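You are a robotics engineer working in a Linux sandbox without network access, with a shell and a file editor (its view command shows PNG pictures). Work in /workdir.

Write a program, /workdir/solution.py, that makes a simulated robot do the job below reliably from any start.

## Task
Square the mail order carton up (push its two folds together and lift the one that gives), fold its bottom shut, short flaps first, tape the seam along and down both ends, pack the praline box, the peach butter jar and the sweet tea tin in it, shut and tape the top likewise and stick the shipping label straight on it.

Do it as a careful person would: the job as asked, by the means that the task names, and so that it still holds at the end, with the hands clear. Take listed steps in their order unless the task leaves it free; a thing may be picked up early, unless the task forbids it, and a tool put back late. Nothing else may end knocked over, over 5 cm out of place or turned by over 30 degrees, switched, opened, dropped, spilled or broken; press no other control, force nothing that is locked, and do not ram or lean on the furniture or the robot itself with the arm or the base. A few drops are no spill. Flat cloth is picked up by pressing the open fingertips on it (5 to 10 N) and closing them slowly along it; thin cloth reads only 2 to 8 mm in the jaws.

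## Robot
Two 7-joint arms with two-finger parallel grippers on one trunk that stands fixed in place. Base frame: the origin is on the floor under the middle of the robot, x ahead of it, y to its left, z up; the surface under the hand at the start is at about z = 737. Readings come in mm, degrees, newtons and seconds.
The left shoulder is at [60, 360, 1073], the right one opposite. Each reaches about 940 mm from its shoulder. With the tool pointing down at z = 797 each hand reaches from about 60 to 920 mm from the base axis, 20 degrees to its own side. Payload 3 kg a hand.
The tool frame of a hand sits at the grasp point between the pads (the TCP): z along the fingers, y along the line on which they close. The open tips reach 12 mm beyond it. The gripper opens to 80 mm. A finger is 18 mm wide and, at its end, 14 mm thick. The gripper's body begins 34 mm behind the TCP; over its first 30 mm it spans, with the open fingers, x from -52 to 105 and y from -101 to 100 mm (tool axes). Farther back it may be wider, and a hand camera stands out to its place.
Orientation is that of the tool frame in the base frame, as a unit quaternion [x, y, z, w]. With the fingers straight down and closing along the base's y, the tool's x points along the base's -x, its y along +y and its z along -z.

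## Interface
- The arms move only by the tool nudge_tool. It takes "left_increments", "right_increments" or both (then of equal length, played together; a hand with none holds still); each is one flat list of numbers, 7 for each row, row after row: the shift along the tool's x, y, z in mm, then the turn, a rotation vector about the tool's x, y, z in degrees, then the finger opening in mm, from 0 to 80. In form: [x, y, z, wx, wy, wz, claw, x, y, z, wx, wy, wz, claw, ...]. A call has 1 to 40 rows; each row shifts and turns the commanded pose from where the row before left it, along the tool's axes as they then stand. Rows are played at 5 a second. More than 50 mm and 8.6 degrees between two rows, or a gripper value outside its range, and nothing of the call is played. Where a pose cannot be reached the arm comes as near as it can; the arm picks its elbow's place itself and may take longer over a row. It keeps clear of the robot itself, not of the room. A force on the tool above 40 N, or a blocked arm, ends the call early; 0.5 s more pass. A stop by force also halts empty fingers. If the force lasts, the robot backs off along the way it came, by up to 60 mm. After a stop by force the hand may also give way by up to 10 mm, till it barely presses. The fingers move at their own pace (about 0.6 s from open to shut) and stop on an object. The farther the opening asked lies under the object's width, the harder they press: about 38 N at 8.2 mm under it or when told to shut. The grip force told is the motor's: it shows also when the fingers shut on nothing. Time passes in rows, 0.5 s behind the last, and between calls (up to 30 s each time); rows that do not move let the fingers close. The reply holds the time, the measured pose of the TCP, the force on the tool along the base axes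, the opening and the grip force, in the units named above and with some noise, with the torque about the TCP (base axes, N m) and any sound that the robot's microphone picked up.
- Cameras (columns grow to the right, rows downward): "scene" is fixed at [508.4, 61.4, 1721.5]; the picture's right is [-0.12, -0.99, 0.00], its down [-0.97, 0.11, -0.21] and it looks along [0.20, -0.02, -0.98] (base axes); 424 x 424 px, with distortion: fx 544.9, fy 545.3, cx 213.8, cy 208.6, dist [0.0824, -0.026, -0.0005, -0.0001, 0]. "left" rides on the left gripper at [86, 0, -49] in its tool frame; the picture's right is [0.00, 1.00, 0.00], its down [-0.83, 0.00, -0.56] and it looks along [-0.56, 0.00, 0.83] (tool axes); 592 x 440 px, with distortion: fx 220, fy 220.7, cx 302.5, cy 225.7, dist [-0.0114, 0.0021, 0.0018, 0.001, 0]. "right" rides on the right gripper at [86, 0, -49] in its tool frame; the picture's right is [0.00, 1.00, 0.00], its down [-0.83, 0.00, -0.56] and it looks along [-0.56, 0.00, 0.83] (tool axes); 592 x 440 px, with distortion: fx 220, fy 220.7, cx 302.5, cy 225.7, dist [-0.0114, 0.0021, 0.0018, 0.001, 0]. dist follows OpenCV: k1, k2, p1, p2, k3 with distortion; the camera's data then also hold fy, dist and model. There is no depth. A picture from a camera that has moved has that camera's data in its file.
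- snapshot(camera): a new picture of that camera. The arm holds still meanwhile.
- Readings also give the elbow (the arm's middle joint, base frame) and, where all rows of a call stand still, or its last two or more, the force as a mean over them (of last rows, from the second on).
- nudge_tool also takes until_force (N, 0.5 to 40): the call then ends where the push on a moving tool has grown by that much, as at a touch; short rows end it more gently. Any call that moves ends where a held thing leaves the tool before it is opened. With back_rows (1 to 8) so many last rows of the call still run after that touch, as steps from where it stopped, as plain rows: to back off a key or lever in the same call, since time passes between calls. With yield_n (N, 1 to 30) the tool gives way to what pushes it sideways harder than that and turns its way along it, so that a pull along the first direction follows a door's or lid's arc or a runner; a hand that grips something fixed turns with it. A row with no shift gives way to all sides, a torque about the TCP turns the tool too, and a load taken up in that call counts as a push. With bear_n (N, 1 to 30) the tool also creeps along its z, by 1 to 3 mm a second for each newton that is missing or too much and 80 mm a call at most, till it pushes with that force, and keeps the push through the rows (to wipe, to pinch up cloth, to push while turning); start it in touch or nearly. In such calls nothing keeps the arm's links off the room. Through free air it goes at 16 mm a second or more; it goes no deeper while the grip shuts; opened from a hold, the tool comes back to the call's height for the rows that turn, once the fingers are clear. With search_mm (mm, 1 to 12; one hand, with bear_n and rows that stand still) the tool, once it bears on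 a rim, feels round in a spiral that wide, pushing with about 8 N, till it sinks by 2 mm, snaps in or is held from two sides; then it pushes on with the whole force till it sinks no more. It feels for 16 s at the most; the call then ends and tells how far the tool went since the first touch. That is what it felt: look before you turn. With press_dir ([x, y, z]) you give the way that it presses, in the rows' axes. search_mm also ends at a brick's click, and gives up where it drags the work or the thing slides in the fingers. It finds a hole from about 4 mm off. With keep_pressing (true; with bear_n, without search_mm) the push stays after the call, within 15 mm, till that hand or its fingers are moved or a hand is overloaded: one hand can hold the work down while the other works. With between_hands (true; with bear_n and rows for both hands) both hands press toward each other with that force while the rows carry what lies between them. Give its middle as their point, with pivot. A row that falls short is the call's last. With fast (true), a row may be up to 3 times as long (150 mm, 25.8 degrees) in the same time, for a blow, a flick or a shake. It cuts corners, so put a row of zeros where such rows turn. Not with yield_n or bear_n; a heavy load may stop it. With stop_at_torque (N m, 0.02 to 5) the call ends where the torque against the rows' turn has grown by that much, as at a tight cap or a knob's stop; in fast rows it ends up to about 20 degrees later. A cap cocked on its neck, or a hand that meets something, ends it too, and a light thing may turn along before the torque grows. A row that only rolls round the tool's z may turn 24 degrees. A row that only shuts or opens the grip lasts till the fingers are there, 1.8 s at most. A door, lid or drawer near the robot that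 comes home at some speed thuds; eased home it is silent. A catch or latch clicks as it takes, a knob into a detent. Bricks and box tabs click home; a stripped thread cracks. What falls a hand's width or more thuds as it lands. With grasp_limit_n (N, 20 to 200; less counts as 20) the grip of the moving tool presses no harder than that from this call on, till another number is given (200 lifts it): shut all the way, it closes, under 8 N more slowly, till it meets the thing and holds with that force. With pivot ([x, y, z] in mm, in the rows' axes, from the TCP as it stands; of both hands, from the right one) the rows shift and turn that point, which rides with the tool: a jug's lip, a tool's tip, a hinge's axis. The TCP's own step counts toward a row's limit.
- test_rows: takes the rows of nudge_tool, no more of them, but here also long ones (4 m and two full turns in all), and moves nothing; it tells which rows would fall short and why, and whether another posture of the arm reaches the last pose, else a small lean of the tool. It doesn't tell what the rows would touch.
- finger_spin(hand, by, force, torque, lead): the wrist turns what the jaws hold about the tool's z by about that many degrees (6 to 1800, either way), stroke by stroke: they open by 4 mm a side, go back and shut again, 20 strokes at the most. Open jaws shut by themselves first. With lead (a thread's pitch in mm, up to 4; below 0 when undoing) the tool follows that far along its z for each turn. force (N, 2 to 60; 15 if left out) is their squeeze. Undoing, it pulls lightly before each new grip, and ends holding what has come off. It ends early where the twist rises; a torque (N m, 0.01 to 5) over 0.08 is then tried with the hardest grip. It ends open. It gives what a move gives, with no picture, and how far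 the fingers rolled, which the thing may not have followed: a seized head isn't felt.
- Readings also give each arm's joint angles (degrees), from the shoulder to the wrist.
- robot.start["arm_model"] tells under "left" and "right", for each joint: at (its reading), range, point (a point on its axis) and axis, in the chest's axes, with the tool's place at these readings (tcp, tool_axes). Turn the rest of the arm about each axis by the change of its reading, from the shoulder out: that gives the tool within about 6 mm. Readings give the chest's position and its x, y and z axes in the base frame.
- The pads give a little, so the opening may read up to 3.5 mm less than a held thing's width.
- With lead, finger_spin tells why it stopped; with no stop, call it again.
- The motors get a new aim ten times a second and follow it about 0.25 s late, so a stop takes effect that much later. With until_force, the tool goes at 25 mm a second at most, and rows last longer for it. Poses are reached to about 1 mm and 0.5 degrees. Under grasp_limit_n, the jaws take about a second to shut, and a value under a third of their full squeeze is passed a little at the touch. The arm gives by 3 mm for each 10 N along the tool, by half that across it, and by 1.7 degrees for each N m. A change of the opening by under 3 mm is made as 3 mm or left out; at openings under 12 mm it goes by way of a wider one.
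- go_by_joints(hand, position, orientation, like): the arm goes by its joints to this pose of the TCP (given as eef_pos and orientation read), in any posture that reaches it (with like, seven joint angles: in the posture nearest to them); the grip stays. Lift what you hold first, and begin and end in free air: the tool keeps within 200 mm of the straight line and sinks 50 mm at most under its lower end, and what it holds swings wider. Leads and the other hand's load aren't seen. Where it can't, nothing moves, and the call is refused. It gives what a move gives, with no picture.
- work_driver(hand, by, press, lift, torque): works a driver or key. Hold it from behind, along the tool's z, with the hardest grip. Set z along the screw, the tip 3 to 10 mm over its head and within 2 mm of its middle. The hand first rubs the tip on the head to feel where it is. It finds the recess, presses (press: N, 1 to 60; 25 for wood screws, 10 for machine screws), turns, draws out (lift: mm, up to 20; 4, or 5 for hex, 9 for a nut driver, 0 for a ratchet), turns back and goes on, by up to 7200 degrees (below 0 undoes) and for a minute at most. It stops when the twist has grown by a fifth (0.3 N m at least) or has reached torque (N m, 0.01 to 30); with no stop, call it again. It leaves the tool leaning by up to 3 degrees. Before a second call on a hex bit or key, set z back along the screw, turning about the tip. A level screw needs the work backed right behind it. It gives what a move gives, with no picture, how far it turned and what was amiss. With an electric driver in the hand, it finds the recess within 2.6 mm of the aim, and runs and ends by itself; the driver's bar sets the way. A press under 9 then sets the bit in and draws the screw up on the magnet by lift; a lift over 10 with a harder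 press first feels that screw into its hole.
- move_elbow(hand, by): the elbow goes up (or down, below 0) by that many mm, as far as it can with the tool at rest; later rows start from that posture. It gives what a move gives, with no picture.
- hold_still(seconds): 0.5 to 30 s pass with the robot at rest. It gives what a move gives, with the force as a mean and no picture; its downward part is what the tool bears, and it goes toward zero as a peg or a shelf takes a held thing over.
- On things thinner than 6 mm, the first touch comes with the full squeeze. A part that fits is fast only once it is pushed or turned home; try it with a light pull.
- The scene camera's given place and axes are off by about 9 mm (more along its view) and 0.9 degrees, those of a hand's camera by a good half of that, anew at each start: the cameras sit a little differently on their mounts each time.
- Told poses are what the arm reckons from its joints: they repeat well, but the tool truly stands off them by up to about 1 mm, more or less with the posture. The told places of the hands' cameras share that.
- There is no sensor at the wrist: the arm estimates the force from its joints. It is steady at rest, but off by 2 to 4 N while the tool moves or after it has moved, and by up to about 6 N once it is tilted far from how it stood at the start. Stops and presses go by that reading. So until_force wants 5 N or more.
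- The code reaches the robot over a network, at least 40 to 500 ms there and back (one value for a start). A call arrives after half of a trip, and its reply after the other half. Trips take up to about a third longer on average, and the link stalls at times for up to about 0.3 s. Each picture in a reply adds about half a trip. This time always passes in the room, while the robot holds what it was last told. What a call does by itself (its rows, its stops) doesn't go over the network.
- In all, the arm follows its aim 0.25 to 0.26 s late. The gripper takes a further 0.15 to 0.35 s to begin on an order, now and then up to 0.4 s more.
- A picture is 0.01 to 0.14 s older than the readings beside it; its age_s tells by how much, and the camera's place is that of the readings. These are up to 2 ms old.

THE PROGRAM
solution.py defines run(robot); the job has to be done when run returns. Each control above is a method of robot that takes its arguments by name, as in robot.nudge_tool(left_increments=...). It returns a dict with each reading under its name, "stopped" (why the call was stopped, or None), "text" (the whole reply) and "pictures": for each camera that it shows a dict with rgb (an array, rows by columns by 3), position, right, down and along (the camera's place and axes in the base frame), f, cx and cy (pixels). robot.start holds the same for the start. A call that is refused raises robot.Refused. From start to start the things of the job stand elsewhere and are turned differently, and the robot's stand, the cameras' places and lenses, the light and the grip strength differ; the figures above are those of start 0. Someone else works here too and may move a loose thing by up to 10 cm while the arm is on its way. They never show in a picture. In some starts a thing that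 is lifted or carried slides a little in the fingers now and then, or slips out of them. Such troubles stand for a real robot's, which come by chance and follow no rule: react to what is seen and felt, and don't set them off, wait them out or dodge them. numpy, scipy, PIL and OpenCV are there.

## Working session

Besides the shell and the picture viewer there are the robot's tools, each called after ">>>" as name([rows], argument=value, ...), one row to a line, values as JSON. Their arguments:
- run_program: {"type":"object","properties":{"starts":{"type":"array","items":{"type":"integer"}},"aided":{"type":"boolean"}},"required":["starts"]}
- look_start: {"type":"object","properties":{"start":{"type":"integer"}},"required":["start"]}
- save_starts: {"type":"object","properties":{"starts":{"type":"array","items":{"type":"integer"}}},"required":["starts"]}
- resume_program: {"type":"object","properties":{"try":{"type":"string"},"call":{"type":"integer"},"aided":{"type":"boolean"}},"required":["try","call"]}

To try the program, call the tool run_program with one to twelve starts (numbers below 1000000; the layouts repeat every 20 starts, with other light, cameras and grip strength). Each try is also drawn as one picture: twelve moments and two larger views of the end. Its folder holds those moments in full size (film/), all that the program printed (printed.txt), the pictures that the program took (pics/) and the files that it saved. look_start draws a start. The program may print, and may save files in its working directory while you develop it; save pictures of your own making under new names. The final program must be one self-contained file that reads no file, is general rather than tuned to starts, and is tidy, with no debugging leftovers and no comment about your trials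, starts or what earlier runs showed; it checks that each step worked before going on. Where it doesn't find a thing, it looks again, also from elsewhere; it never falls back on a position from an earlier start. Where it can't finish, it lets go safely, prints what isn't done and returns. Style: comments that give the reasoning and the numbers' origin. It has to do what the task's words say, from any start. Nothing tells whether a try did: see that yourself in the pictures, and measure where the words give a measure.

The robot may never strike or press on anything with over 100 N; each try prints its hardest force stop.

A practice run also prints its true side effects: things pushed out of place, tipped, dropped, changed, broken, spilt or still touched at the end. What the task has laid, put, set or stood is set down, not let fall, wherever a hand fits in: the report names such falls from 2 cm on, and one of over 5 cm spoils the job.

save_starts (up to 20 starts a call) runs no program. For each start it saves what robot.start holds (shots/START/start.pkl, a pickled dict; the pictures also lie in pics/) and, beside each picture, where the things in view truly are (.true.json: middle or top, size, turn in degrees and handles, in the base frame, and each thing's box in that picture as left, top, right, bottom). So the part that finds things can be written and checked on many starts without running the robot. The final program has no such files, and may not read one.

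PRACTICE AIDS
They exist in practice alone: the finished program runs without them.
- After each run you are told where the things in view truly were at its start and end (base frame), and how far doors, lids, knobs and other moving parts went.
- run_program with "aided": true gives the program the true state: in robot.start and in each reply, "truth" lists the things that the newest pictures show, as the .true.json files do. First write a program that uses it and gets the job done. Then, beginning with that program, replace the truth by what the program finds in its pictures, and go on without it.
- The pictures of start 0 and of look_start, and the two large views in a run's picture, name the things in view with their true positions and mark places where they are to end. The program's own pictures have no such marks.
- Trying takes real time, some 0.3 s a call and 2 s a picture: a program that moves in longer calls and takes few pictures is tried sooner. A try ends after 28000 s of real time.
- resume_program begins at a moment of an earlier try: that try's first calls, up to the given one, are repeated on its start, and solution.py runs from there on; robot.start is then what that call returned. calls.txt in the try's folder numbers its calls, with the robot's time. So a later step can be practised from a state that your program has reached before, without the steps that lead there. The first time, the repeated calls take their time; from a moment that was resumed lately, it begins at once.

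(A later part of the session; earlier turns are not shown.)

```bash
cd /workdir && cat prog/30_vision.py prog/35_things.py
```

```text
# ======================================================================================
# Pictures: camera model, self-calibration, and how well a picture supports an outline
# ======================================================================================

def hull_corners(xs, ys, zs):
    return np.array(list(itertools.product(xs, ys, zs)), float)


class View:
    """One picture of a hand camera, with the hand's own fingers masked out."""

    def __init__(self, picture, hand, tool, mount):
        self.rgb, self.hand, self.tool = np.ascontiguousarray(picture["rgb"], np.uint8), hand, tool
        self.told_position = np.array(picture["position"], float)
        self.told_axes = np.column_stack([picture[k] for k in ("right", "down", "along")])
        self.focal = np.array([picture["f"], picture.get("fy", picture["f"])])
        self.middle = np.array([picture["cx"], picture["cy"]])
        self.dist = picture.get("dist", np.zeros(5))
        self.set_mount(mount)
        self.prepare()

    def set_mount(self, mount):
        """mount: the camera's true offset from its told pose, a shift and a turn in its axes."""
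        self.position = self.told_position + self.told_axes @ mount[:3]
        self.axes = self.told_axes @ Rotation.from_rotvec(mount[3:], degrees=True).as_matrix()

    def pixels(self, points):
        d = (points - self.position) @ self.axes
        depth = np.maximum(d[..., 2], 1e-3)
        x, y = np.clip(d[..., 0] / depth, -2.5, 2.5), np.clip(d[..., 1] / depth, -2.5, 2.5)
        k1, k2, p1, p2, k3 = self.dist
        r = x * x + y * y
        bent = [x * k + 2 * p1 * x * y + p2 * (r + 2 * x * x),
                y * k + p1 * (r + 2 * y * y) + 2 * p2 * x * y]
        return np.stack(bent, -1) * self.focal + self.middle

    def prepare(self):
        """Make the mask of free pixels and the edge fields.

        An edge field holds the gradient's direction as a doubled angle, with a length that
        saturates at 1. An outline then scores about 1 on a true edge of either polarity,
        however faint, and about 0 on clutter. The wide field serves to search, the narrow
        one to refine."""
        self.free = np.ones(self.rgb.shape[:2], np.float32)
        half = self.tool.opening / 2
        parts = [hull_corners((-22, 22), (-70, 70), (-34, -32))]
        for s in BOTH:
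            parts.append(np.vstack([hull_corners((-11, 11), (s * (half - 2), s * (half + 17)), [14]),
                                    hull_corners((-13, 13), (s * (half - 2), s * (half + 29)), [-30])]))
        for part in parts:
            outline = np.int32(self.pixels(self.tool.p + part @ self.tool.R.T))
            cv2.fillConvexPoly(self.free, cv2.convexHull(outline), 0)
        # Card and table differ more in hue than in brightness, so colour counts double.
        lab = cv2.cvtColor(self.rgb.astype(np.float32) / 255, cv2.COLOR_RGB2Lab) * np.float32([1, 2, 2])
        lab = cv2.GaussianBlur(lab, (0, 0), 0.8)
        gx, gy = (cv2.Scharr(lab, -1, i, 1 - i, scale=1 / 32) for i in (1, 0))
        doubled = np.dstack([(gy * gy - gx * gx).sum(2), -(2 * gx * gy).sum(2)]) * self.free[..., None]
        energy = (gx * gx + gy * gy).sum(2)
        grain = 1.0 + 3 * np.percentile(energy, 25)
        self.wide = cv2.GaussianBlur(doubled / (energy + grain)[..., None], (0, 0), 1.0)
        self.narrow = doubled / (cv2.dilate(energy, np.ones((3, 3))) + grain)[..., None]

    def sample(self, image, points):
        """The image's values where these points show; zero outside the picture."""
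        return self.sample_pixels(image, self.pixels(points))

    @staticmethod
    def sample_pixels(image, uv):
        rows = np.float32(uv).reshape(-1, uv.shape[-2], 2)
        return cv2.remap(image, rows, None, cv2.INTER_LINEAR).reshape(uv.shape[:-1] + image.shape[2:])

    def support(self, points, tangents, narrow=False):
        """How much the picture shows an edge along each tangent at each point (-1 to 1)."""
        uv = self.pixels(points)
        du, dv = np.moveaxis(self.pixels(points + tangents) - uv, -1, 0)
        field = self.sample_pixels(self.narrow if narrow else self.wide, uv)
        return (field[..., 0] * (du * du - dv * dv) + field[..., 1] * 2 * du * dv) / (du * du + dv * dv + 1e-9)

    def sees(self, points, blocks=()):
        """Which points lie in the picture, hidden neither by the fingers nor by the blocks."""
        seen = self.sample(self.free, points) > 0.99
        for solid in blocks:
            seen &= ~solid.hides(points, self.position)
        return seen

    def tint(self, colour):
        """The mask of the pixels that have this colour."""
        hue, saturation, value = cv2.split(cv2.cvtColor(self.rgb.astype(np.float32) / 255, cv2.COLOR_RGB2HSV))
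        return np.float32(colour(hue, saturation, value)) * self.free


# Colours by hue (degrees), saturation and value. Table and card lie near hue 33.
def green(h, s, v):
    return (h > 110) & (h < 190) & (s > 0.15)


def red(h, s, v):
    return (abs(wrap(h)) < 14) & (s > 0.3)


def gold(h, s, v):
    return (h > 41) & (h < 70) & (s > 0.4)


def grey(h, s, v):
    return s < 0.2


def wood(h, s, v):
    return (h > 22) & (h < 48) & (s > 0.15) & (v > 0.4)


def table_grid(xs, ys, z):
    x, y = np.meshgrid(xs, ys)
    return np.stack([x, y, np.full_like(x, z)], -1)


def landmarks(view, table_z):
    """SIFT points of the picture laid flat on the table, where level things look the same
    from every side. Gives their rays (camera axes), descriptors, angles and sizes."""
    span = np.arange(-450, 450, 1.25)
    grid = table_grid(700 + span, 0.6 * view.position[1] + span, table_z)
    flat = cv2.cvtColor(view.sample(view.rgb, grid), cv2.COLOR_RGB2GRAY)
    mask = np.uint8(view.sample(cv2.erode(view.free, np.ones((15, 15)), borderValue=0), grid))
    keys, descriptors = cv2.SIFT_create(contrastThreshold=0.02, enable_precise_upscale=True).detectAndCompute(flat, mask)
    if len(keys) < 2:
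        return None
    points = grid[0, 0] + 1.25 * np.array([[*k.pt, 0] for k in keys])
    return (unit((points - view.position) @ view.axes), descriptors,
            np.array([k.angle for k in keys]), np.array([k.size for k in keys]))


def ray_miss(a, b, rays_a, rays_b):
    """By how many pixels paired rays of two views miss each other, and how far out they pass."""
    da, db, base = rays_a @ a.axes.T, rays_b @ b.axes.T, b.position - a.position
    normal = np.cross(da, db)
    square = (normal * normal).sum(1) + 1e-12
    far_a, far_b = ((np.cross(base, d) * normal).sum(1) / square for d in (db, da))
    return a.focal[0] * (normal @ base) / np.sqrt(square) / np.hypot(far_a, far_b), np.minimum(far_a, far_b)


def calibrate(views, table_z):
    """Find how the hand cameras really sit on their mounts (they are off by about 5 mm and
    0.5 degrees): so that the rays to the same landmark meet. Gives the mounts, or None."""
    spread = np.tile([5, 5, 5, 0.5, 0.5, 0.5], 2)
    marked = [(view, marks) for view in views if (marks := landmarks(view, table_z))]
    pairs = []
    for (a, (rays_a, keys_a, angles_a, sizes)), (b, (rays_b, keys_b, angles_b, _)) in itertools.combinations(marked, 2):
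        matches = [(m.queryIdx, m.trainIdx) for m, second in cv2.BFMatcher().knnMatch(keys_a, keys_b, k=2)
                   if m.distance < 0.8 * second.distance]
        i, j = np.array(matches, int).reshape(-1, 2).T
        miss, distance = ray_miss(a, b, rays_a[i], rays_b[j])
        good = (abs(miss) < 12) & (distance > 120) & (abs(wrap(angles_a[i] - angles_b[j])) < 25)
        pairs.append((a, b, rays_a[i[good]], rays_b[j[good]], 1 / np.hypot(1, sizes[i[good]] / 6)))

    def misses(x):
        for view in views:
            view.set_mount(x[:6] if view.hand == LEFT else x[6:])
        return np.concatenate([0.2 * x / spread] + [ray_miss(*pair)[0] * weight for *pair, weight in pairs])

    x = np.zeros(12)
    for pixels in (3, 1, 0.3):
        x = least_squares(misses, x, loss="cauchy", f_scale=pixels, x_scale=spread).x
    agreeing = np.sum(abs(misses(x)) < 0.6)
    for view in views:
        view.prepare()
    return {LEFT: x[:6], RIGHT: x[6:]} if agreeing > 120 else None


class Figure(namedtuple("Figure", "points tangents blocks")):
    """Points along the edges of a thing, the edges' directions, and the blocks that hide them."""

    def posed(self, origin, R):
        return Figure(origin + self.points @ R.T, self.tangents @ R.T, [b.posed(origin, R) for b in self.blocks])


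def figure(lines, blocks=(), spacing=4):
    points, tangents = [], []
    for line in lines:
        for a, b in itertools.pairwise(np.array(line, float)):
            n = max(1, round(np.linalg.norm(b - a) / spacing))
            points += [a + (i + 0.5) / n * (b - a) for i in range(n)]
            tangents += [unit(b - a)] * n
    return Figure(np.array(points), np.array(tangents), list(blocks))


def joined(parts):
    points, tangents, blocks = zip(*parts)
    return Figure(np.vstack(points), np.vstack(tangents), sum(blocks, []))


def rectangle(x0, x1, y0, y1, z):
    return [(x0, y0, z), (x1, y0, z), (x1, y1, z), (x0, y1, z), (x0, y0, z)]


def circle(x, y, z, radius):
    return [(x + radius * cos(a), y + radius * sin(a), z) for a in steps(0, 360, 250 / radius)]


def refine(views, model, start, stride):
    """Adjust the parameters of model(parameters) -> Figure until its edges lie on those of
    the pictures. Gives the parameters and the edges' mean support."""
    x = np.array(start, float)
    for narrow, scale in ((False, 1.0), (True, 0.4)):
        points, _, blocks = model(x)
        seen = [view.sees(points, blocks) for view in views]
        count = sum(map(np.sum, seen)) + 5

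        def cost(parameters):
            p, t, _ = model(parameters)
            return -sum(view.support(p, t, narrow) @ s for view, s in zip(views, seen)) / count

        simplex = np.vstack([x, x + scale * np.diag(stride)])
        fit = minimize(cost, x, method="Nelder-Mead", options=dict(initial_simplex=simplex, xatol=0.05, fatol=1))
        x = fit.x
    return x, -fit.fun


class Shape:
    """The look of a rigid thing that rests on the table, in its own frame.

    outline: polylines of its top, about at one height; whole: the figure with all its edges;
    tints: (colour, points) for points that show in that colour from most sides."""

    def __init__(self, outline, yaws, tints=(), whole=None):
        self.top, self.whole = figure(outline, spacing=2.5), whole or figure(outline)
        self.yaws, self.tints = yaws, tints

    def search(self, views, xs, ys, table_z):
        """Correlate the outline, at every turn, with the pictures' edges laid onto the plane of
        the top (only edges at that height agree between views), and likewise the colours."""
        cell = xs[1] - xs[0]

        def mean_over_views(z, read):
            grid = table_grid(xs, ys, table_z + z)
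            weights = [view.sample(view.free, grid) * np.minimum(1, (400 / np.linalg.norm(grid - view.position, axis=2)) ** 4)
                       for view in views]
            return np.float32(sum(read(view, grid) * w for view, w in zip(views, weights)) / (sum(weights) + 0.1 * len(views)))

        def correlate(image, points, weights):
            reach = int(abs(points[:, :2]).max() / cell) + 1
            kernel = np.zeros((2 * reach + 1, 2 * reach + 1), np.float32)
            column, row = np.int32(np.round(points[:, :2] / cell) + reach).T
            np.add.at(kernel, (row, column), weights / len(points))
            return cv2.filter2D(image, -1, kernel, borderType=cv2.BORDER_CONSTANT)

        ways = np.array([heading(a) for a in (0, 45, 90, 135)])[:, None, None]
        along = mean_over_views(np.median(self.top.points[:, 2]), lambda view, grid: view.support(grid, ways))
        tints = [(mean_over_views(points[0][2], lambda view, grid: view.sample(view.tint(colour), grid)), np.array(points))
                 for colour, points in self.tints]
        found = []
        for yaw in self.yaws:
            R = turn(UP, yaw)
            points, (tx, ty, _) = self.top.points @ R.T, R @ self.top.tangents.T
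            score = (correlate(along[0] - along[2], points, tx * tx - ty * ty)
                     + correlate(along[1] - along[3], points, 2 * tx * ty)) / 2
            for image, spots in tints:
                score += 0.5 * correlate(image, spots @ R.T, 1 / len(tints))
            row, column = np.unravel_index(score.argmax(), score.shape)
            found.append((score[row, column], xs[column], ys[row], yaw))
        return max(found)[1:]

    def find(self, views, table_z, near=None, reach=150, free_height=False):
        """Where the thing is, on the whole table or near a point, and how well it matches."""
        xs, ys = np.arange(440, 1080, 2.5), np.arange(-780, 700, 2.5)
        if near is not None:
            reach += np.linalg.norm(self.top.points[:, :2], axis=1).max()
            xs, ys = (middle + np.arange(-reach, reach, 2.5) for middle in near[:2])
        start, stride = [*self.search(views, xs, ys, table_z)], [2, 2, 1.5]
        if free_height:
            start, stride = start + [table_z], stride + [3]

        def place(x):
            return Place([x[0], x[1], x[3] if free_height else table_z], x[2])

        x, support = refine(views, lambda x: self.whole.posed(place(x).origin, place(x).R), start, stride)
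        return place(x), support


# ======================================================================================
# The things of the job (sizes as measured in calibrated pictures)
# ======================================================================================

def patch(x0, x1, y0, y1, z):
    return table_grid(steps(x0, x1, 5), steps(y0, y1, 5), z).reshape(-1, 3)


def standing(length, width, height):
    return block((-length / 2, length / 2), (-width / 2, width / 2), (0, height))


class Thing:
    """Something on the table: how it looks, the room it takes, and where it was last seen."""

    def __init__(self, name, shape, bodies, least_support):
        self.name, self.shape, self.bodies, self.least_support = name, shape, bodies, least_support
        self.size = 2 * bodies[0].half
        self.place = None

    def solids(self, place=None):
        place = place or self.place
        return [body.posed(place.origin, place.R) for body in self.bodies]


def praline_box():
    body = standing(95, 50, 40)
    shape = Shape([rectangle(-47.5, 47.5, -25, 25, 40)], np.arange(0, 180, 4.5),
                  [(green, patch(-40, 40, -18, 18, 35))], figure(body.edges(), [body]))
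    return Thing("praline box", shape, [body], 0.35)


def tea_tin():
    can, lid = standing(47.2, 47.2, 58), block((-24.7, 24.7), (-24.7, 24.7), (58, 65))
    shape = Shape([rectangle(-24.7, 24.7, -24.7, 24.7, 65)], np.arange(0, 90, 4.5),
                  [(red, patch(-20, 20, -20, 20, 15)), (gold, patch(-20, 20, -20, 20, 65))],
                  figure(can.edges() + lid.edges(), [can, lid]))
    return Thing("sweet tea tin", shape, [standing(51, 51, 67)], 0.3)


def butter_jar():
    shape = Shape([circle(0, 0, 65, 21.5)], [0], [(gold, patch(-14, 14, -14, 14, 65))])
    return Thing("peach butter jar", shape, [standing(50, 50, 66)], 0.4)


def tape_gun():
    """It lies on its side: x runs from the handle over the roll to the roller."""
    shape = Shape([circle(37.3, 9.1, 53.6, 53.8), circle(37.3, 9.1, 53.6, 37.5), circle(142.3, -50.8, 54.8, 11.8),
                   rectangle(-150, -24, -27, -7, 45)], np.arange(-90, 91, 2),
                  [(red, patch(-145, -30, -24, -10, 40)), (red, patch(15, 60, -14, 32, 53))])
    return Thing("tape gun", shape, [block((-17, 91), (-45, 63), (0, 58)), block((-153, -17), (-28, -6), (0, 47)),
                                     block((91, 155), (-63, -20), (0, 58))], 0.4)


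def label_on_feeder():
    """x runs along the label, from its free end into the feeder."""
    shape = Shape([rectangle(-52, 52, -34, 34, 75), [(-20, -59, 74), (87, -59, 74), (87, 59, 74), (-20, 59, 74)]],
                  np.arange(-75, 76, 3), [(grey, patch(-45, 45, -28, 28, 75))])
    return Thing("shipping label", shape, [block((-29, 90), (-60, 60), (0, 75)), block((-53, -29), (-34, 34), (66, 76))], 0.4)


# The flat carton: x runs along its folds, away from the robot. The slots between its flaps are
# its clearest marks and count twice.
FLAT_CARTON = Shape([[(-120, 170, 8), (120, 170, 8), (120, 30, 13), (120, -170, 11),
                      (-120, -170, 11), (-120, 30, 13), (-120, 170, 8)]]
                    + 2 * [[(s * 52, y, 12), (s * 120, y, 12)] for s in BOTH for y in (28, 32)], np.arange(-45, 46))

# The table's front edge: wood behind it, none before it.
TABLE_EDGE = Shape([[(0, -300, 0), (0, 300, 0)]], np.arange(-16, 16.1, 0.8),
                   [(wood, patch(8, 18, -300, 300, 0)), (lambda *hsv: ~wood(*hsv), patch(-25, -15, -300, 300, 0))])


# ======================================================================================
# The opened carton. Standing, its x runs along the seam, away from the robot.
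# ======================================================================================

HALF_LENGTH, HALF_WIDTH = 102, 71.7     # from its middle to the middle of the board
SKIN = 1.75                             # half the board's thickness
FLAP = 70
BOTTOM_UP, UPRIGHT = 172, 103           # height of the long flaps' hinges in the two stances
NEAR, FAR = "near", "far"               # the short flaps; the long ones are LEFT and RIGHT
FLAPS = (NEAR, FAR, LEFT, RIGHT)        # their angles: 0 upright, 90 shut, below 0 spread


def board(half_width, height, hinged):
    """A panel that stands on its y axis and faces x; a flap shows no edge at its hinge."""
    rim = [(-half_width, 0), (-half_width, height), (half_width, height), (half_width, 0)]
    lines = [[(x, y, z) for y, z in rim + ([] if hinged else rim[:1])] for x in (-SKIN, SKIN)]
    return figure(lines, [block((-SKIN, SKIN), (-half_width, half_width), (0, height))], 7)


board = functools.cache(board)


def carton_parts(hinge, corner, angles=None):
    """The figures of the four walls and, with angles, of the four upper flaps, about the
    carton's middle. corner is the angle between its walls: 90 when it is square."""
    across = HALF_WIDTH * heading(corner)
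    sides = [(s * HALF_LENGTH * heading(0), corner - 90 * s, HALF_WIDTH, hinge - 2 * SKIN) for s in (-1, 1)]
    sides += [(s * across, 90 * s, HALF_LENGTH, hinge) for s in BOTH]
    walls, flaps = [], []
    for i, (middle, facing, half_width, height) in enumerate(sides):
        R = Place(middle, facing).R
        walls.append(board(half_width + SKIN, hinge if angles is None else height, False).posed(middle, R))
        if angles is not None:
            c, s = cos(angles[i]), sin(angles[i])
            flaps.append(board(half_width - 3, FLAP, True).posed(middle + height * UP, R @ [[c, 0, -s], [0, 1, 0], [s, 0, c]]))
    return walls + flaps


class Flap:
    """Where the fingers have to be to work a flap."""

    # The surface of the two shut fingers, from their tips (they thicken toward the palm).
    FINGERS = np.array([(x * (FINGER_HALF + z / 26), y * (14 + z * 0.26), -z)
                        for z in range(47) for x in steps(-1, 1, 0.25) for y in steps(-1, 1, 0.25)])

    def __init__(self, hinge, out):
        self.hinge, self.out = hinge, out

    def along(self, angle):
        return UP * cos(angle) - self.out * sin(angle)

    def face(self, angle):
        return self.out * cos(angle) + UP * sin(angle)

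    def point(self, angle, radius, off=0):
        return self.hinge + radius * self.along(angle) + off * self.face(angle)

    def by_edge(self, angle):
        """The point for fingertips that steer the flap by pressing on its free edge. That pins
        the light carton to the table; 5 mm of overlap make about 10 N."""
        return self.point(angle, FLAP - np.interp(angle, [20, 60], [5, 0]), SKIN)

    def from_outside(self, angle, R):
        """The pose of shut fingers that lie against the outer face, 17 mm in from the edge."""
        along, face, fingers = self.along(angle), self.face(angle), self.FINGERS @ R.T
        depth = (fingers @ face)[fingers @ along <= 17].min()
        return tip_at(self.point(angle, FLAP - 17, SKIN - depth), R)

    def from_inside(self, angle, down, behind):
        """The point for a finger's leading edge against the inner face, 14 mm past the flap's
        edge. down: the finger's direction; behind: from its leading to its trailing edge."""
        edge, inward = self.point(angle, FLAP, -SKIN), -self.face(angle)
        point = edge + 14 * (down if inward @ down > 0 else -self.along(angle))
        return point + inward * max(0, -inward @ (point + behind - edge))


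class Carton(Place):
    """The standing carton as last seen."""

    def __init__(self, place, hinge, angles=(0, 0, 0, 0), corner=90):
        super().__init__(place.origin, place.yaw)
        self.hinge, self.corner, self.angles = hinge, corner, dict(zip(FLAPS, angles))
        self.top = hinge + SKIN

    def flap(self, which, aside=0):
        """A flap, to be worked so far aside of its middle (along the carton's x or y)."""
        if which in BOTH:
            return Flap(self(aside, which * HALF_WIDTH, self.hinge), which * self.ey)
        s = 1 if which == FAR else -1
        return Flap(self(s * HALF_LENGTH, aside, self.hinge - 2 * SKIN), s * self.ex)

    def fitted(self, views, reach, leeway):
        """The carton as the views show it, sought up to reach mm and, for its flaps, leeway
        degrees from this one, and the support of that fit. Given the carton's place each flap's
        angle can be sought by itself, so a plain grid search is affordable."""
        shifts, yaws = steps(-reach, reach, 4), steps(-reach / 3, reach / 3, 2)
        offsets = np.array([(x, y, 0) for x in shifts for y in shifts])
        angles = [self.angles[which] for which in FLAPS]
        parts = carton_parts(self.hinge, self.corner, angles)

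        def votes(part, others):
            """The support for a part at every yaw and offset."""
            points, _, blocks = joined([part, *others]).posed(self.origin, self.R)
            total = np.zeros((len(yaws), len(offsets)))
            for view in views:
                seen = np.flatnonzero(view.sees(points[:len(part.points)], blocks))[::2]
                for i, yaw in enumerate(yaws if len(seen) else ()):
                    R = turn(UP, self.yaw + yaw)
                    total[i] += (view.support(self.origin + offsets[:, None] + part.points[seen] @ R.T,
                                              part.tangents[seen] @ R.T) - 0.1).sum(1)
            return total

        swings = steps(-leeway, leeway, 4)
        swung = [carton_parts(self.hinge, self.corner, np.add(angles, swing)) for swing in swings]
        flaps = np.array([[votes(other[i], parts[:i] + parts[i + 1:]) for other in swung] for i in range(4, 8)])
        total = votes(joined(parts[:4]), parts[4:]) + flaps.max(1).sum(0)
        i, j = np.unravel_index(total.argmax(), total.shape)
        start = [*(self.origin + offsets[j])[:2], self.yaw + yaws[i], self.corner, *(angles + swings[flaps[:, :, i, j].argmax(1)])]

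        def place(x):
            return Place([x[0], x[1], self.origin[2]], x[2])

        x, support = refine(views, lambda x: joined(carton_parts(self.hinge, x[3], x[4:])).posed(place(x).origin, place(x).R),
                            start, [2, 2, 1, 2, 3, 3, 3, 3])
        return Carton(place(x), self.hinge, x[4:], x[3]), support


class Tube(Place):
    """The carton lying on a long wall (about the origin), its open ends along x. angle is how
    far its short walls have risen: they lean to the right below 90."""

    def __init__(self, place, angle):
        super().__init__(place.origin, place.yaw)
        self.angle = angle

    def figure(self):
        middle = self(-120.5, -HALF_WIDTH * cos(self.angle), SKIN + HALF_WIDTH * sin(self.angle))
        return joined(carton_parts(241, 180 - self.angle)).posed(middle, np.column_stack([self.ey, UP, self.ex]))

    def fitted(self, views):
        """The tube as the views show it, and the support of that fit."""
        offsets = np.array([(x, y, 0) for x in steps(-24, 24, 4) for y in steps(-24, 24, 4)])
        found = []
        for yaw, angle in itertools.product(steps(-8, 8, 2), steps(max(6, self.angle - 24), self.angle + 24, 2)):
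            points, tangents, blocks = Tube(self.shifted(0, 0, yaw), angle).figure()
            seen = [np.flatnonzero(view.sees(points, blocks))[::2] for view in views]
            votes = sum((view.support(offsets[:, None] + points[s], tangents[s]) - 0.1).sum(1) for view, s in zip(views, seen))
            found.append((votes.max(), *(self.origin + offsets[votes.argmax()])[:2], self.yaw + yaw, angle))

        def tube(x):
            return Tube(Place([x[0], x[1], self.origin[2]], x[2]), x[3])

        x, support = refine(views, lambda x: tube(x).figure(), max(found)[1:], [2, 2, 1, 1.5])
        return tube(x), support
```

```bash
cd /workdir && sed -n 1,370p prog/40_job.py
```

```text
# ======================================================================================
# The job
# ======================================================================================

TABLE_HEIGHT = 737                      # as told; the survey measures it
ROLLER = np.array([142.3, -50.8, 29.0])     # the gun's roller, in the middle of the tape

# The gun is held at the front end of its handle, near its centre of mass, or it would droop.
GUN_GRIP = Pose(np.array([-30.0, -17.0, 23.0]), axes(-UP * cos(15) + heading(0) * sin(15), heading(180)), 44)


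class Job:
    def __init__(self, robot):
        self.arms = Arms(robot)
        self.move = self.arms.move
        self.praline, self.jar, self.tin = self.goods = praline_box(), butter_jar(), tea_tin()
        self.gun, self.label = tape_gun(), label_on_feeder()
        self.on_table = [self.label, self.gun, *self.goods]
        self.table_z = TABLE_HEIGHT
        self.views = []                 # the survey's pictures
        self.flat = self.edge = self.spot = self.tube = self.box = None

    # ---------------------------------------------------------------------------------
    # Looking
    # ---------------------------------------------------------------------------------

    def survey(self):
        """Look at the table from five sides, calibrate the cameras and find everything."""
        for shift in (0, 100, -100):
            for azimuth, slant, distance in ((180, 25, 430), (205, 52, 340), (140, 35, 300), (45, 38, 290), (90, 15, 320)):
                self.views += self.arms.look({h: viewpoint(h, np.array([665, h * 240 - 60 + shift, TABLE_HEIGHT + 20]),
                                                           azimuth, slant, distance) for h in BOTH})
            views = self.views = self.views[-10:]
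            mounts = calibrate(views, TABLE_HEIGHT)
            if mounts is None:
                continue
            self.arms.mounts = mounts
            self.table_z = np.mean([thing.shape.find(views, TABLE_HEIGHT + 3, free_height=True)[0].origin[2]
                                    for thing in (self.label, self.gun)])
            self.flat, flat_support = FLAT_CARTON.find(views, self.table_z)
            self.edge, edge_support = TABLE_EDGE.find(views, self.table_z)
            if all([self.spot_thing(thing, views) for thing in self.on_table]) and flat_support > 0.25 and edge_support > 0.4:
                return
        raise Trouble("not everything could be found on the table")

    def spot_thing(self, thing, views, near=None):
        place, support = thing.shape.find(views, self.table_z, near)
        if support > thing.least_support:
            if thing.place is not None and thing in self.goods:     # keep the same one of its like sides ahead
                period = {self.praline: 180, self.tin: 90, self.jar: 1e-3}[thing]
                place = Place(place.origin, thing.place.yaw + wrap(place.yaw - thing.place.yaw, period))
            thing.place = place
        return support > thing.least_support

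    def seek(self, thing):
        """Find a thing that is no longer where it was, from further and further away."""
        hand = LEFT if thing.place.origin[1] > self.spot.origin[1] else RIGHT
        target = np.minimum(thing.place.origin, [700, np.inf, np.inf])
        for distance in (400, 500):
            views = [view for azimuth in (170, 130, 90) for view in self.arms.look({hand: viewpoint(hand, target, azimuth, 30, distance)})]
            if self.spot_thing(thing, views):
                return
        raise Trouble(f"the {thing.name} cannot be found")

    def watching(self, hand, azimuth=105):
        """The pose from which a hand looks at the carton; it is clear of every flap."""
        place, height = (self.box, self.box.hinge - 30) if self.box else (self.spot, 100)
        return viewpoint(hand, place(0, 0, height), azimuth, 42, 360)

    def parked(self, hand):
        return self.watching(hand).moved(hand * 90 * self.spot.ey - 50 * self.spot.ex)

    def see_box(self, expected=None, hands=BOTH):
        """Measure the carton's place and its flaps' angles, which should be about as expected."""
        guess = self.box if expected is None else Carton(self.box, self.box.hinge, expected, self.box.corner)
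        views = []
        for azimuth, reach, leeway in ((105, 20, 28), (150, 48, 90)):
            views += self.arms.look({hand: self.watching(hand, azimuth) for hand in hands})
            box, support = guess.fitted(views, reach, leeway)
            if support > 0.25:
                self.box = box
                return box
        raise Trouble("the carton cannot be made out")

    def see_tube(self, hands):
        target = self.tube(-40, -20, 50)
        views = self.arms.look({hand: viewpoint(hand, target, 135, 48, 380) for hand in hands})
        self.tube, support = self.tube.fitted(views)
        return support

    def back_off(self):
        """Let go and draw both hands out of the way."""
        for hand in BOTH:
            self.arms.resync()
            pose = self.arms.aim[hand].opened(min(80, self.arms.pose(hand).opening + 12))
            if pose.p[2] < self.table_z + 300:
                clear = pose.backed(45)
                self.move({hand: [pose, pose, pose, clear, clear.raised(max(0, self.table_z + 320 - clear.p[2]))]}, 20)

    # ---------------------------------------------------------------------------------
    # Picking things up
    # ---------------------------------------------------------------------------------

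    def clearance(self, points, but):
        return min(solid.gap(points) for thing in self.on_table if thing is not but for solid in thing.solids())

    def grasps(self, good, for_packing):
        """Grasps in a good's own frame. For packing it is held by its very top, since the palm
        is wider than the carton and stays above the rim. The low praline box only gets down to
        the floor when it is held off-centre and hangs at a slant."""
        height = good.size[2]
        if good is self.praline:
            styles = [(-25, 0, 25)] + ([] if for_packing else [(x, d, p) for x in (0, -20, 20) for d in (8, -2) for p in (0, 20, -20)])
        else:
            styles = [(0, 4, 0)] if for_packing else [(0, 8, p) for p in (0, 20, -20, 35, -35, 50)]
        for yaw in range(0, 360, {self.praline: 180, self.tin: 90, self.jar: 30}[good]):
            x = heading(yaw)
            for offset, depth, pitch in styles:
                yield Pose(offset * x + (height - depth) * UP, axes(-UP * cos(pitch) + x * sin(pitch), x), 70)

    def ease(self, hand, pose, but):
        """How comfortable a pose is (mm of least margin): clear of other things, the wrist within
        its 800 mm from the shoulder, and the camera within the last joint's range of turn."""
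        arm = pose.backed(210).p - [60, hand * 360, 1073]
        camera = wrap(hand * np.degrees(np.arctan2(pose.R[1, 0], pose.R[0, 0]) - np.arctan2(arm[1], arm[0])) - 125)
        margin = min((800 - np.linalg.norm(arm)) / 2, (150 - abs(camera)) / 2, 20)
        return min(margin, self.clearance(hand_points(pose), but) - 3) - abs(camera) / 100 if margin > 0 else margin

    def good_grasps(self, good, place, for_packing):
        """The feasible (hand, grasp) pairs for a good at this place, the easiest first."""
        rated = [(self.ease(hand, place.pose(grasp), good) + grasp.R[2, 2] * -4 - 4, hand, grasp)
                 for hand in BOTH if hand * self.spot.local(place.origin)[1] > -100 for grasp in self.grasps(good, for_packing)]
        return [(hand, grasp) for ease, hand, grasp in sorted(rated, key=lambda r: -r[0]) if ease > -2]

    def over(self, pose):
        """The pose at travelling height, above the carton's flaps."""
        return pose.raised(self.table_z + (300 if self.box else 220) - pose.p[2])

    def take(self, thing, choose, width, squeeze):
        """Grip a thing; choose() gives the hand and the grasp for it where it now is. Someone may
        have moved it meanwhile, so it is looked at again from right above."""
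        for _ in range(6):
            hand, grasp = choose()
            pose = thing.place.pose(grasp)
            views = self.arms.look({hand: [self.over(self.arms.aim[hand]), self.over(pose), pose.raised(120)]})
            if not self.spot_thing(thing, views, thing.place.origin):
                self.move({hand: self.over(pose)})
                self.seek(thing)
                continue
            planned, pose = pose, thing.place.pose(grasp)
            if np.linalg.norm(pose.p - planned.p) > 8:
                continue
            self.move({hand: pose.raised(40)}, 25)
            if not self.move({hand: pose}, 5, until_force=10):
                if abs(self.arms.grip(hand, 0, grasp_limit_n=squeeze) - width) < 6:
                    return hand, grasp
                self.arms.grip(hand, grasp.opening)
            self.move({hand: pose.raised(120)}, 25)
        raise Trouble(f"the {thing.name} cannot be gripped")

    # ---------------------------------------------------------------------------------
    # Making room
    # ---------------------------------------------------------------------------------

    def make_room(self):
        """Choose where the carton is worked on, and set aside the goods that are in the way.

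        The spot is at the table's edge, where both arms reach its far end. The hands need
        165 mm to its left before they are above the feeder, and 250 mm to its right."""
        fixed = np.vstack([solid.skin() for thing in (self.label, self.gun) for solid in thing.solids()])
        room = block((-200, 175), (-250, 165), (-500, 500))
        self.spot = min((self.edge.shifted(105, y) for y in steps(-600, 600, 5)),
                        key=lambda spot: abs(spot.origin[1] - 0.4 * self.flat.origin[1]) - 5 * min(0, room.gap(spot.local(fixed))))
        swept = ((self.spot, (-130, 200), (-280, 230)),         # squaring and turning the carton
                 (self.flat, (-140, 130), (-232, 236)),         # the palms at its folds ...
                 (self.flat, (-52, 2), (-300, 300)),            # ... and the cameras
                 (self.gun.place, (-85, 10), (-128, 94)))       # the palm over the gun
        zones = [block(xs, ys, (-500, 500)).posed(place.origin, place.R) for place, xs, ys in swept]
        for good in (self.tin, self.jar, self.praline):
            for _ in range(3):
                if self.out_of_the_way(good, good.place, zones, 0) and self.good_grasps(good, good.place, True):
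                    break
                try:
                    self.set_aside(good, zones)
                except Slipped:
                    self.back_off()
                    self.seek(good)

    @staticmethod
    def out_of_the_way(good, place, solids, margin):
        points = good.solids(place)[0].skin()
        return all(solid.gap(points) > margin for solid in solids)

    def free_places(self, good, zones):
        """Places on bare table from which a good can be packed later, the nearest first."""
        others = [solid for thing in self.on_table if thing is not good for solid in thing.solids()]
        bare = [view.tint(wood) for view in self.views]
        length, width, _ = good.size / 2 + 12
        places = [Place(self.spot(x, y, 0), good.place.yaw + spun)
                  for x in steps(-65, 160, 15) for y in steps(-600, 600, 15)
                  for spun in ((0, 30, -30, 60, -60, 90) if good is self.praline else (0,))]
        for place in sorted(places, key=lambda p: np.linalg.norm(p.origin - good.place.origin) + abs(p.yaw - good.place.yaw)):
            if any(solid.gap(place.origin[None]) < 25 for solid in zones + others):
                continue
            foot = place.origin + patch(-length, length, -width, width, 0) @ place.R.T
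            shown = sum(view.sample(mask, foot) for view, mask in zip(self.views, bare)) > 1.5
            under_it = abs(good.place.local(foot))[:, :2] < good.size[:2] / 2 + 15
            if (np.mean(shown | under_it.all(1)) > 0.97 and self.edge.local(foot)[:, 0].min() > 0
                    and self.out_of_the_way(good, place, zones, 5) and self.out_of_the_way(good, place, others, 22)
                    and self.good_grasps(good, place, True)):
                yield place

    def set_aside(self, good, zones):
        goal = None

        def choose():
            nonlocal goal
            grasps = self.good_grasps(good, good.place, False)
            for goal in self.free_places(good, zones):
                for hand, grasp in grasps:
                    start, end = good.place.pose(grasp), goal.pose(grasp)
                    if self.ease(hand, end, good) > 2 and self.arms.reaches(hand, [self.over(start), start, end]):
                        return hand, grasp
            raise Trouble(f"there is no room for the {good.name}")

        hand, grasp = self.take(good, choose, 47, 20)
        start, end = good.place.pose(grasp).opened(0), goal.pose(grasp).opened(0)
        way = [Place(good.place.origin + f * (goal.origin - good.place.origin) + 15 * UP, good.place.yaw + f * (goal.yaw - good.place.yaw))
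               for f in steps(0.1, 1, 0.1)]
        free = all(self.clearance(np.vstack([good.solids(place)[0].skin(), hand_points(place.pose(grasp))]), good) > 4 for place in way)
        lift = 20 if free else 95
        self.move({hand: [start.raised(lift), end.raised(lift), end.raised(12)]}, 20, 5)
        self.move({hand: end}, 4, until_force=10)
        self.arms.grip(hand, grasp.opening)
        good.place = goal
        if not self.spot_thing(good, self.arms.look({hand: [end.raised(30).opened(None), end.raised(120).opened(None)]}), goal.origin):
            self.seek(good)
        self.move({hand: [self.over(self.arms.aim[hand]), self.parked(hand)]})

    # ---------------------------------------------------------------------------------
    # Squaring the carton up
    # ---------------------------------------------------------------------------------

    @staticmethod
    def at_folds(poses):
        """Paths for both hands that hold the tube by its folds, from (place, angle, squeeze)."""
        left, right = [], []
        for place, angle, squeeze in poses:
            left.append(tip_at(place(-25, 100 - squeeze, 3.5), leaning(place, LEFT, 10), 24, -1))
            right.append(tip_at(place(-25, squeeze - 100 - 140 * cos(angle), 3 + 140 * sin(angle)),
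                                leaning(place, RIGHT, np.interp(angle, [10, 48], [10, -10])), 24, -1))
        return {LEFT: left, RIGHT: right}

    def open_carton(self):
        """Push the two folds together and lift the right one, which swings up about the end of the
        long wall that lies on the table. Then draw the tube to the table's edge, so that its
        lower flap sticks out 32 mm and can be pinched."""
        goal = self.spot.shifted(-17, 0)
        for _ in range(4):
            place = self.flat.shifted(0, 70)
            apart = {hand: path[0] for hand, path in self.at_folds([(place, 2, -8)]).items()}
            views = self.arms.look({hand: pose.raised(170) for hand, pose in apart.items()})
            self.flat, support = FLAT_CARTON.find(views, self.table_z, self.flat.origin)
            if np.linalg.norm(self.flat(0, 70, 0) - place.origin) < 8:
                break
        self.move({hand: pose.raised(15) for hand, pose in apart.items()}, 25)
        self.arms.settle(BOTH)
        self.move(apart, 5)
        self.move(self.at_folds([(place, 2, 15)]), 3)
        # The arms give about 1 mm for 2.3 N: the squeeze goes from 25 N to 5 N as the tube opens.
        self.move(self.at_folds([(place, a, np.interp(a, [2, 15, 27, 39, 50], [15, 13, 10, 6, 4]))
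                                 for a in np.r_[steps(2, 16, 1.2), steps(18, 48, 2.6)]]))
        self.move(self.at_folds([(Place(place.origin + f * (goal.origin - place.origin), place.yaw + f * (goal.yaw - place.yaw)), 48, 4)
                                 for f in steps(0, 1, 0.07)]), 7)
        self.move(self.at_folds([(goal, a, (a - 28) / 5) for a in steps(48, 28, 3.4)]))
        self.move(self.at_folds([(goal, 28, -12)]), 3)
        self.move({hand: self.arms.aim[hand].moved(hand * 10 * goal.ey + 160 * UP) for hand in BOTH})
        self.tube = Tube(goal, 28)
        if self.see_tube(BOTH) < 0.2 or self.tube.angle < 15:
            raise Trouble("the carton did not open")

    def square_carton(self):
        """Hold the lower flap and push the right wall up. Creases spring back by about 45 degrees,
        so the wall is taken well past upright and held there."""
        tube = self.tube
        pinch = Pose(tube(-106, 0, 2), axes(tube.ex, -tube.ey), 26)
        below = leaning(tube, RIGHT, 0)

        def at_wall(angle, away=0):
            if angle < 90:      # under the fold
                return tip_at(tube(0, -103 - away - 140 * cos(angle), 140 * sin(angle) - 14 - away), below, 24, -1)
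            return tip_at(tube(0, -100 - 125 * cos(angle) - 3.5 * sin(angle), 3.5 + 125 * sin(angle) - 3.5 * cos(angle)), below, 24, -1)

        start = at_wall(tube.angle, 11)
        self.move({LEFT: [Pose(tube(-210, 100, 150), axes(tube.ex - UP - 0.5 * tube.ey, UP), 26), pinch.backed(60)],
                   RIGHT: [start.raised(200), start.raised(60)]})
        self.move({LEFT: pinch, RIGHT: start}, 10)
        if not 1.5 < self.arms.grip(LEFT, 0, grasp_limit_n=30) < 6:
            raise Trouble("the carton's flap is not in the fingers")
        angle, furthest = tube.angle - 4, 134
        for _ in range(5):
            self.move({RIGHT: [at_wall(a) for a in steps(angle, furthest, 3.5)]})
            self.arms.wait(8)
            angle = 68
            self.move({RIGHT: [at_wall(a) for a in steps(furthest, angle, 7)] + [at_wall(angle).raised(120)]})
            self.tube = Tube(tube, 86)
            if self.see_tube([RIGHT]) > 0.2 and self.tube.angle > 86.5:
                return
            furthest = min(furthest + 1 + 0.8 * (90 - self.tube.angle), 152)
            self.move({RIGHT: [at_wall(angle).raised(120)]})
        raise Trouble("the carton does not stay square")

    def stand_carton_up(self):
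        """Take the tube by its upper flap, let it swing under the hand and stand it on the spot,
        bottom up, the seam pointing away from the robot."""
        tube, spot = self.tube, self.spot
        self.arms.grip(LEFT, 30)
        upper = Pose(tube(-108, -2 * HALF_WIDTH * cos(tube.angle), SKIN + 2 * HALF_WIDTH), axes(tube.ex, tube.ey), 30)
        self.move({LEFT: [self.arms.aim[LEFT].backed(60), upper.backed(64)._replace(R=axes(tube.ex, UP)), upper.backed(64)],
                   RIGHT: self.parked(RIGHT).moved(-60 * spot.ey)})
        self.move({LEFT: upper}, 15)
        if not 1.5 < self.arms.grip(LEFT, 0) < 6:
            raise Trouble("the carton's flap is not in the fingers")
        down = Pose(spot(9, HALF_WIDTH, BOTTOM_UP + 57), axes(-UP, -spot.ex), 0)
        self.move({LEFT: [upper.raised(60).opened(0), down.raised(70)]}, 20, 6)
        self.arms.wait(1)
        self.move({LEFT: down.raised(5)}, 6)
        self.move({LEFT: down}, 2)
        self.arms.grip(LEFT, 20)
        self.move({LEFT: down.raised(80).opened(20)}, 20)
        self.box = Carton(spot, BOTTOM_UP)
        self.see_box()

    # ---------------------------------------------------------------------------------
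    # Folding the flaps
    # ---------------------------------------------------------------------------------

    def nearer_hand(self):
        return LEFT if self.box(HALF_LENGTH, 0, 0)[1] > 0 else RIGHT

    def crease_short_flap(self, hand, which, aside, orientation):
        """Fold a short flap a little past flat by its edge; it then rests at about 50 degrees."""
        flap, start = self.box.flap(which, aside), self.box.angles[which]

        def pressing(angle):
            R = turn(self.box.ey, -np.interp(angle, [0, 50], [8, 0]) if which == FAR else 0) @ orientation
            return tip_at(flap.by_edge(angle), R, 0, -np.sign(R[2, 0]))

        self.move({hand: [pressing(start).raised(90), pressing(start).raised(15)]})
        self.move({hand: pressing(start)}, 4)
        self.move({hand: [pressing(a) for a in steps(start, 100, 3.5)]})
        self.arms.wait(2)
        self.move({hand: [pressing(a) for a in (80, 65, 50)] + [pressing(48).raised(25)]}, 10)
        self.move({hand: pressing(48).raised(70)})

    def fold_bottom(self):
        """The empty carton is too light to be pushed sideways, so its flaps are steered by their
        edges from above, or held in a pinch."""
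        hand = self.nearer_hand()
        for which in (NEAR, FAR):
            for _ in range(3):
                # The palm goes between the long flaps; the lean lifts the camera over one of them.
                self.crease_short_flap(hand, which, -hand * 28, leaning(self.box.shifted(0, 0, -hand * 8), hand, 25, camera=-1))
                if self.see_box([50 if w == which else a for w, a in self.box.angles.items()]).angles[which] > 35:
                    break
            else:
                raise Trouble(f"the {which} bottom flap does not fold")
        box, other = self.box, -hand
```

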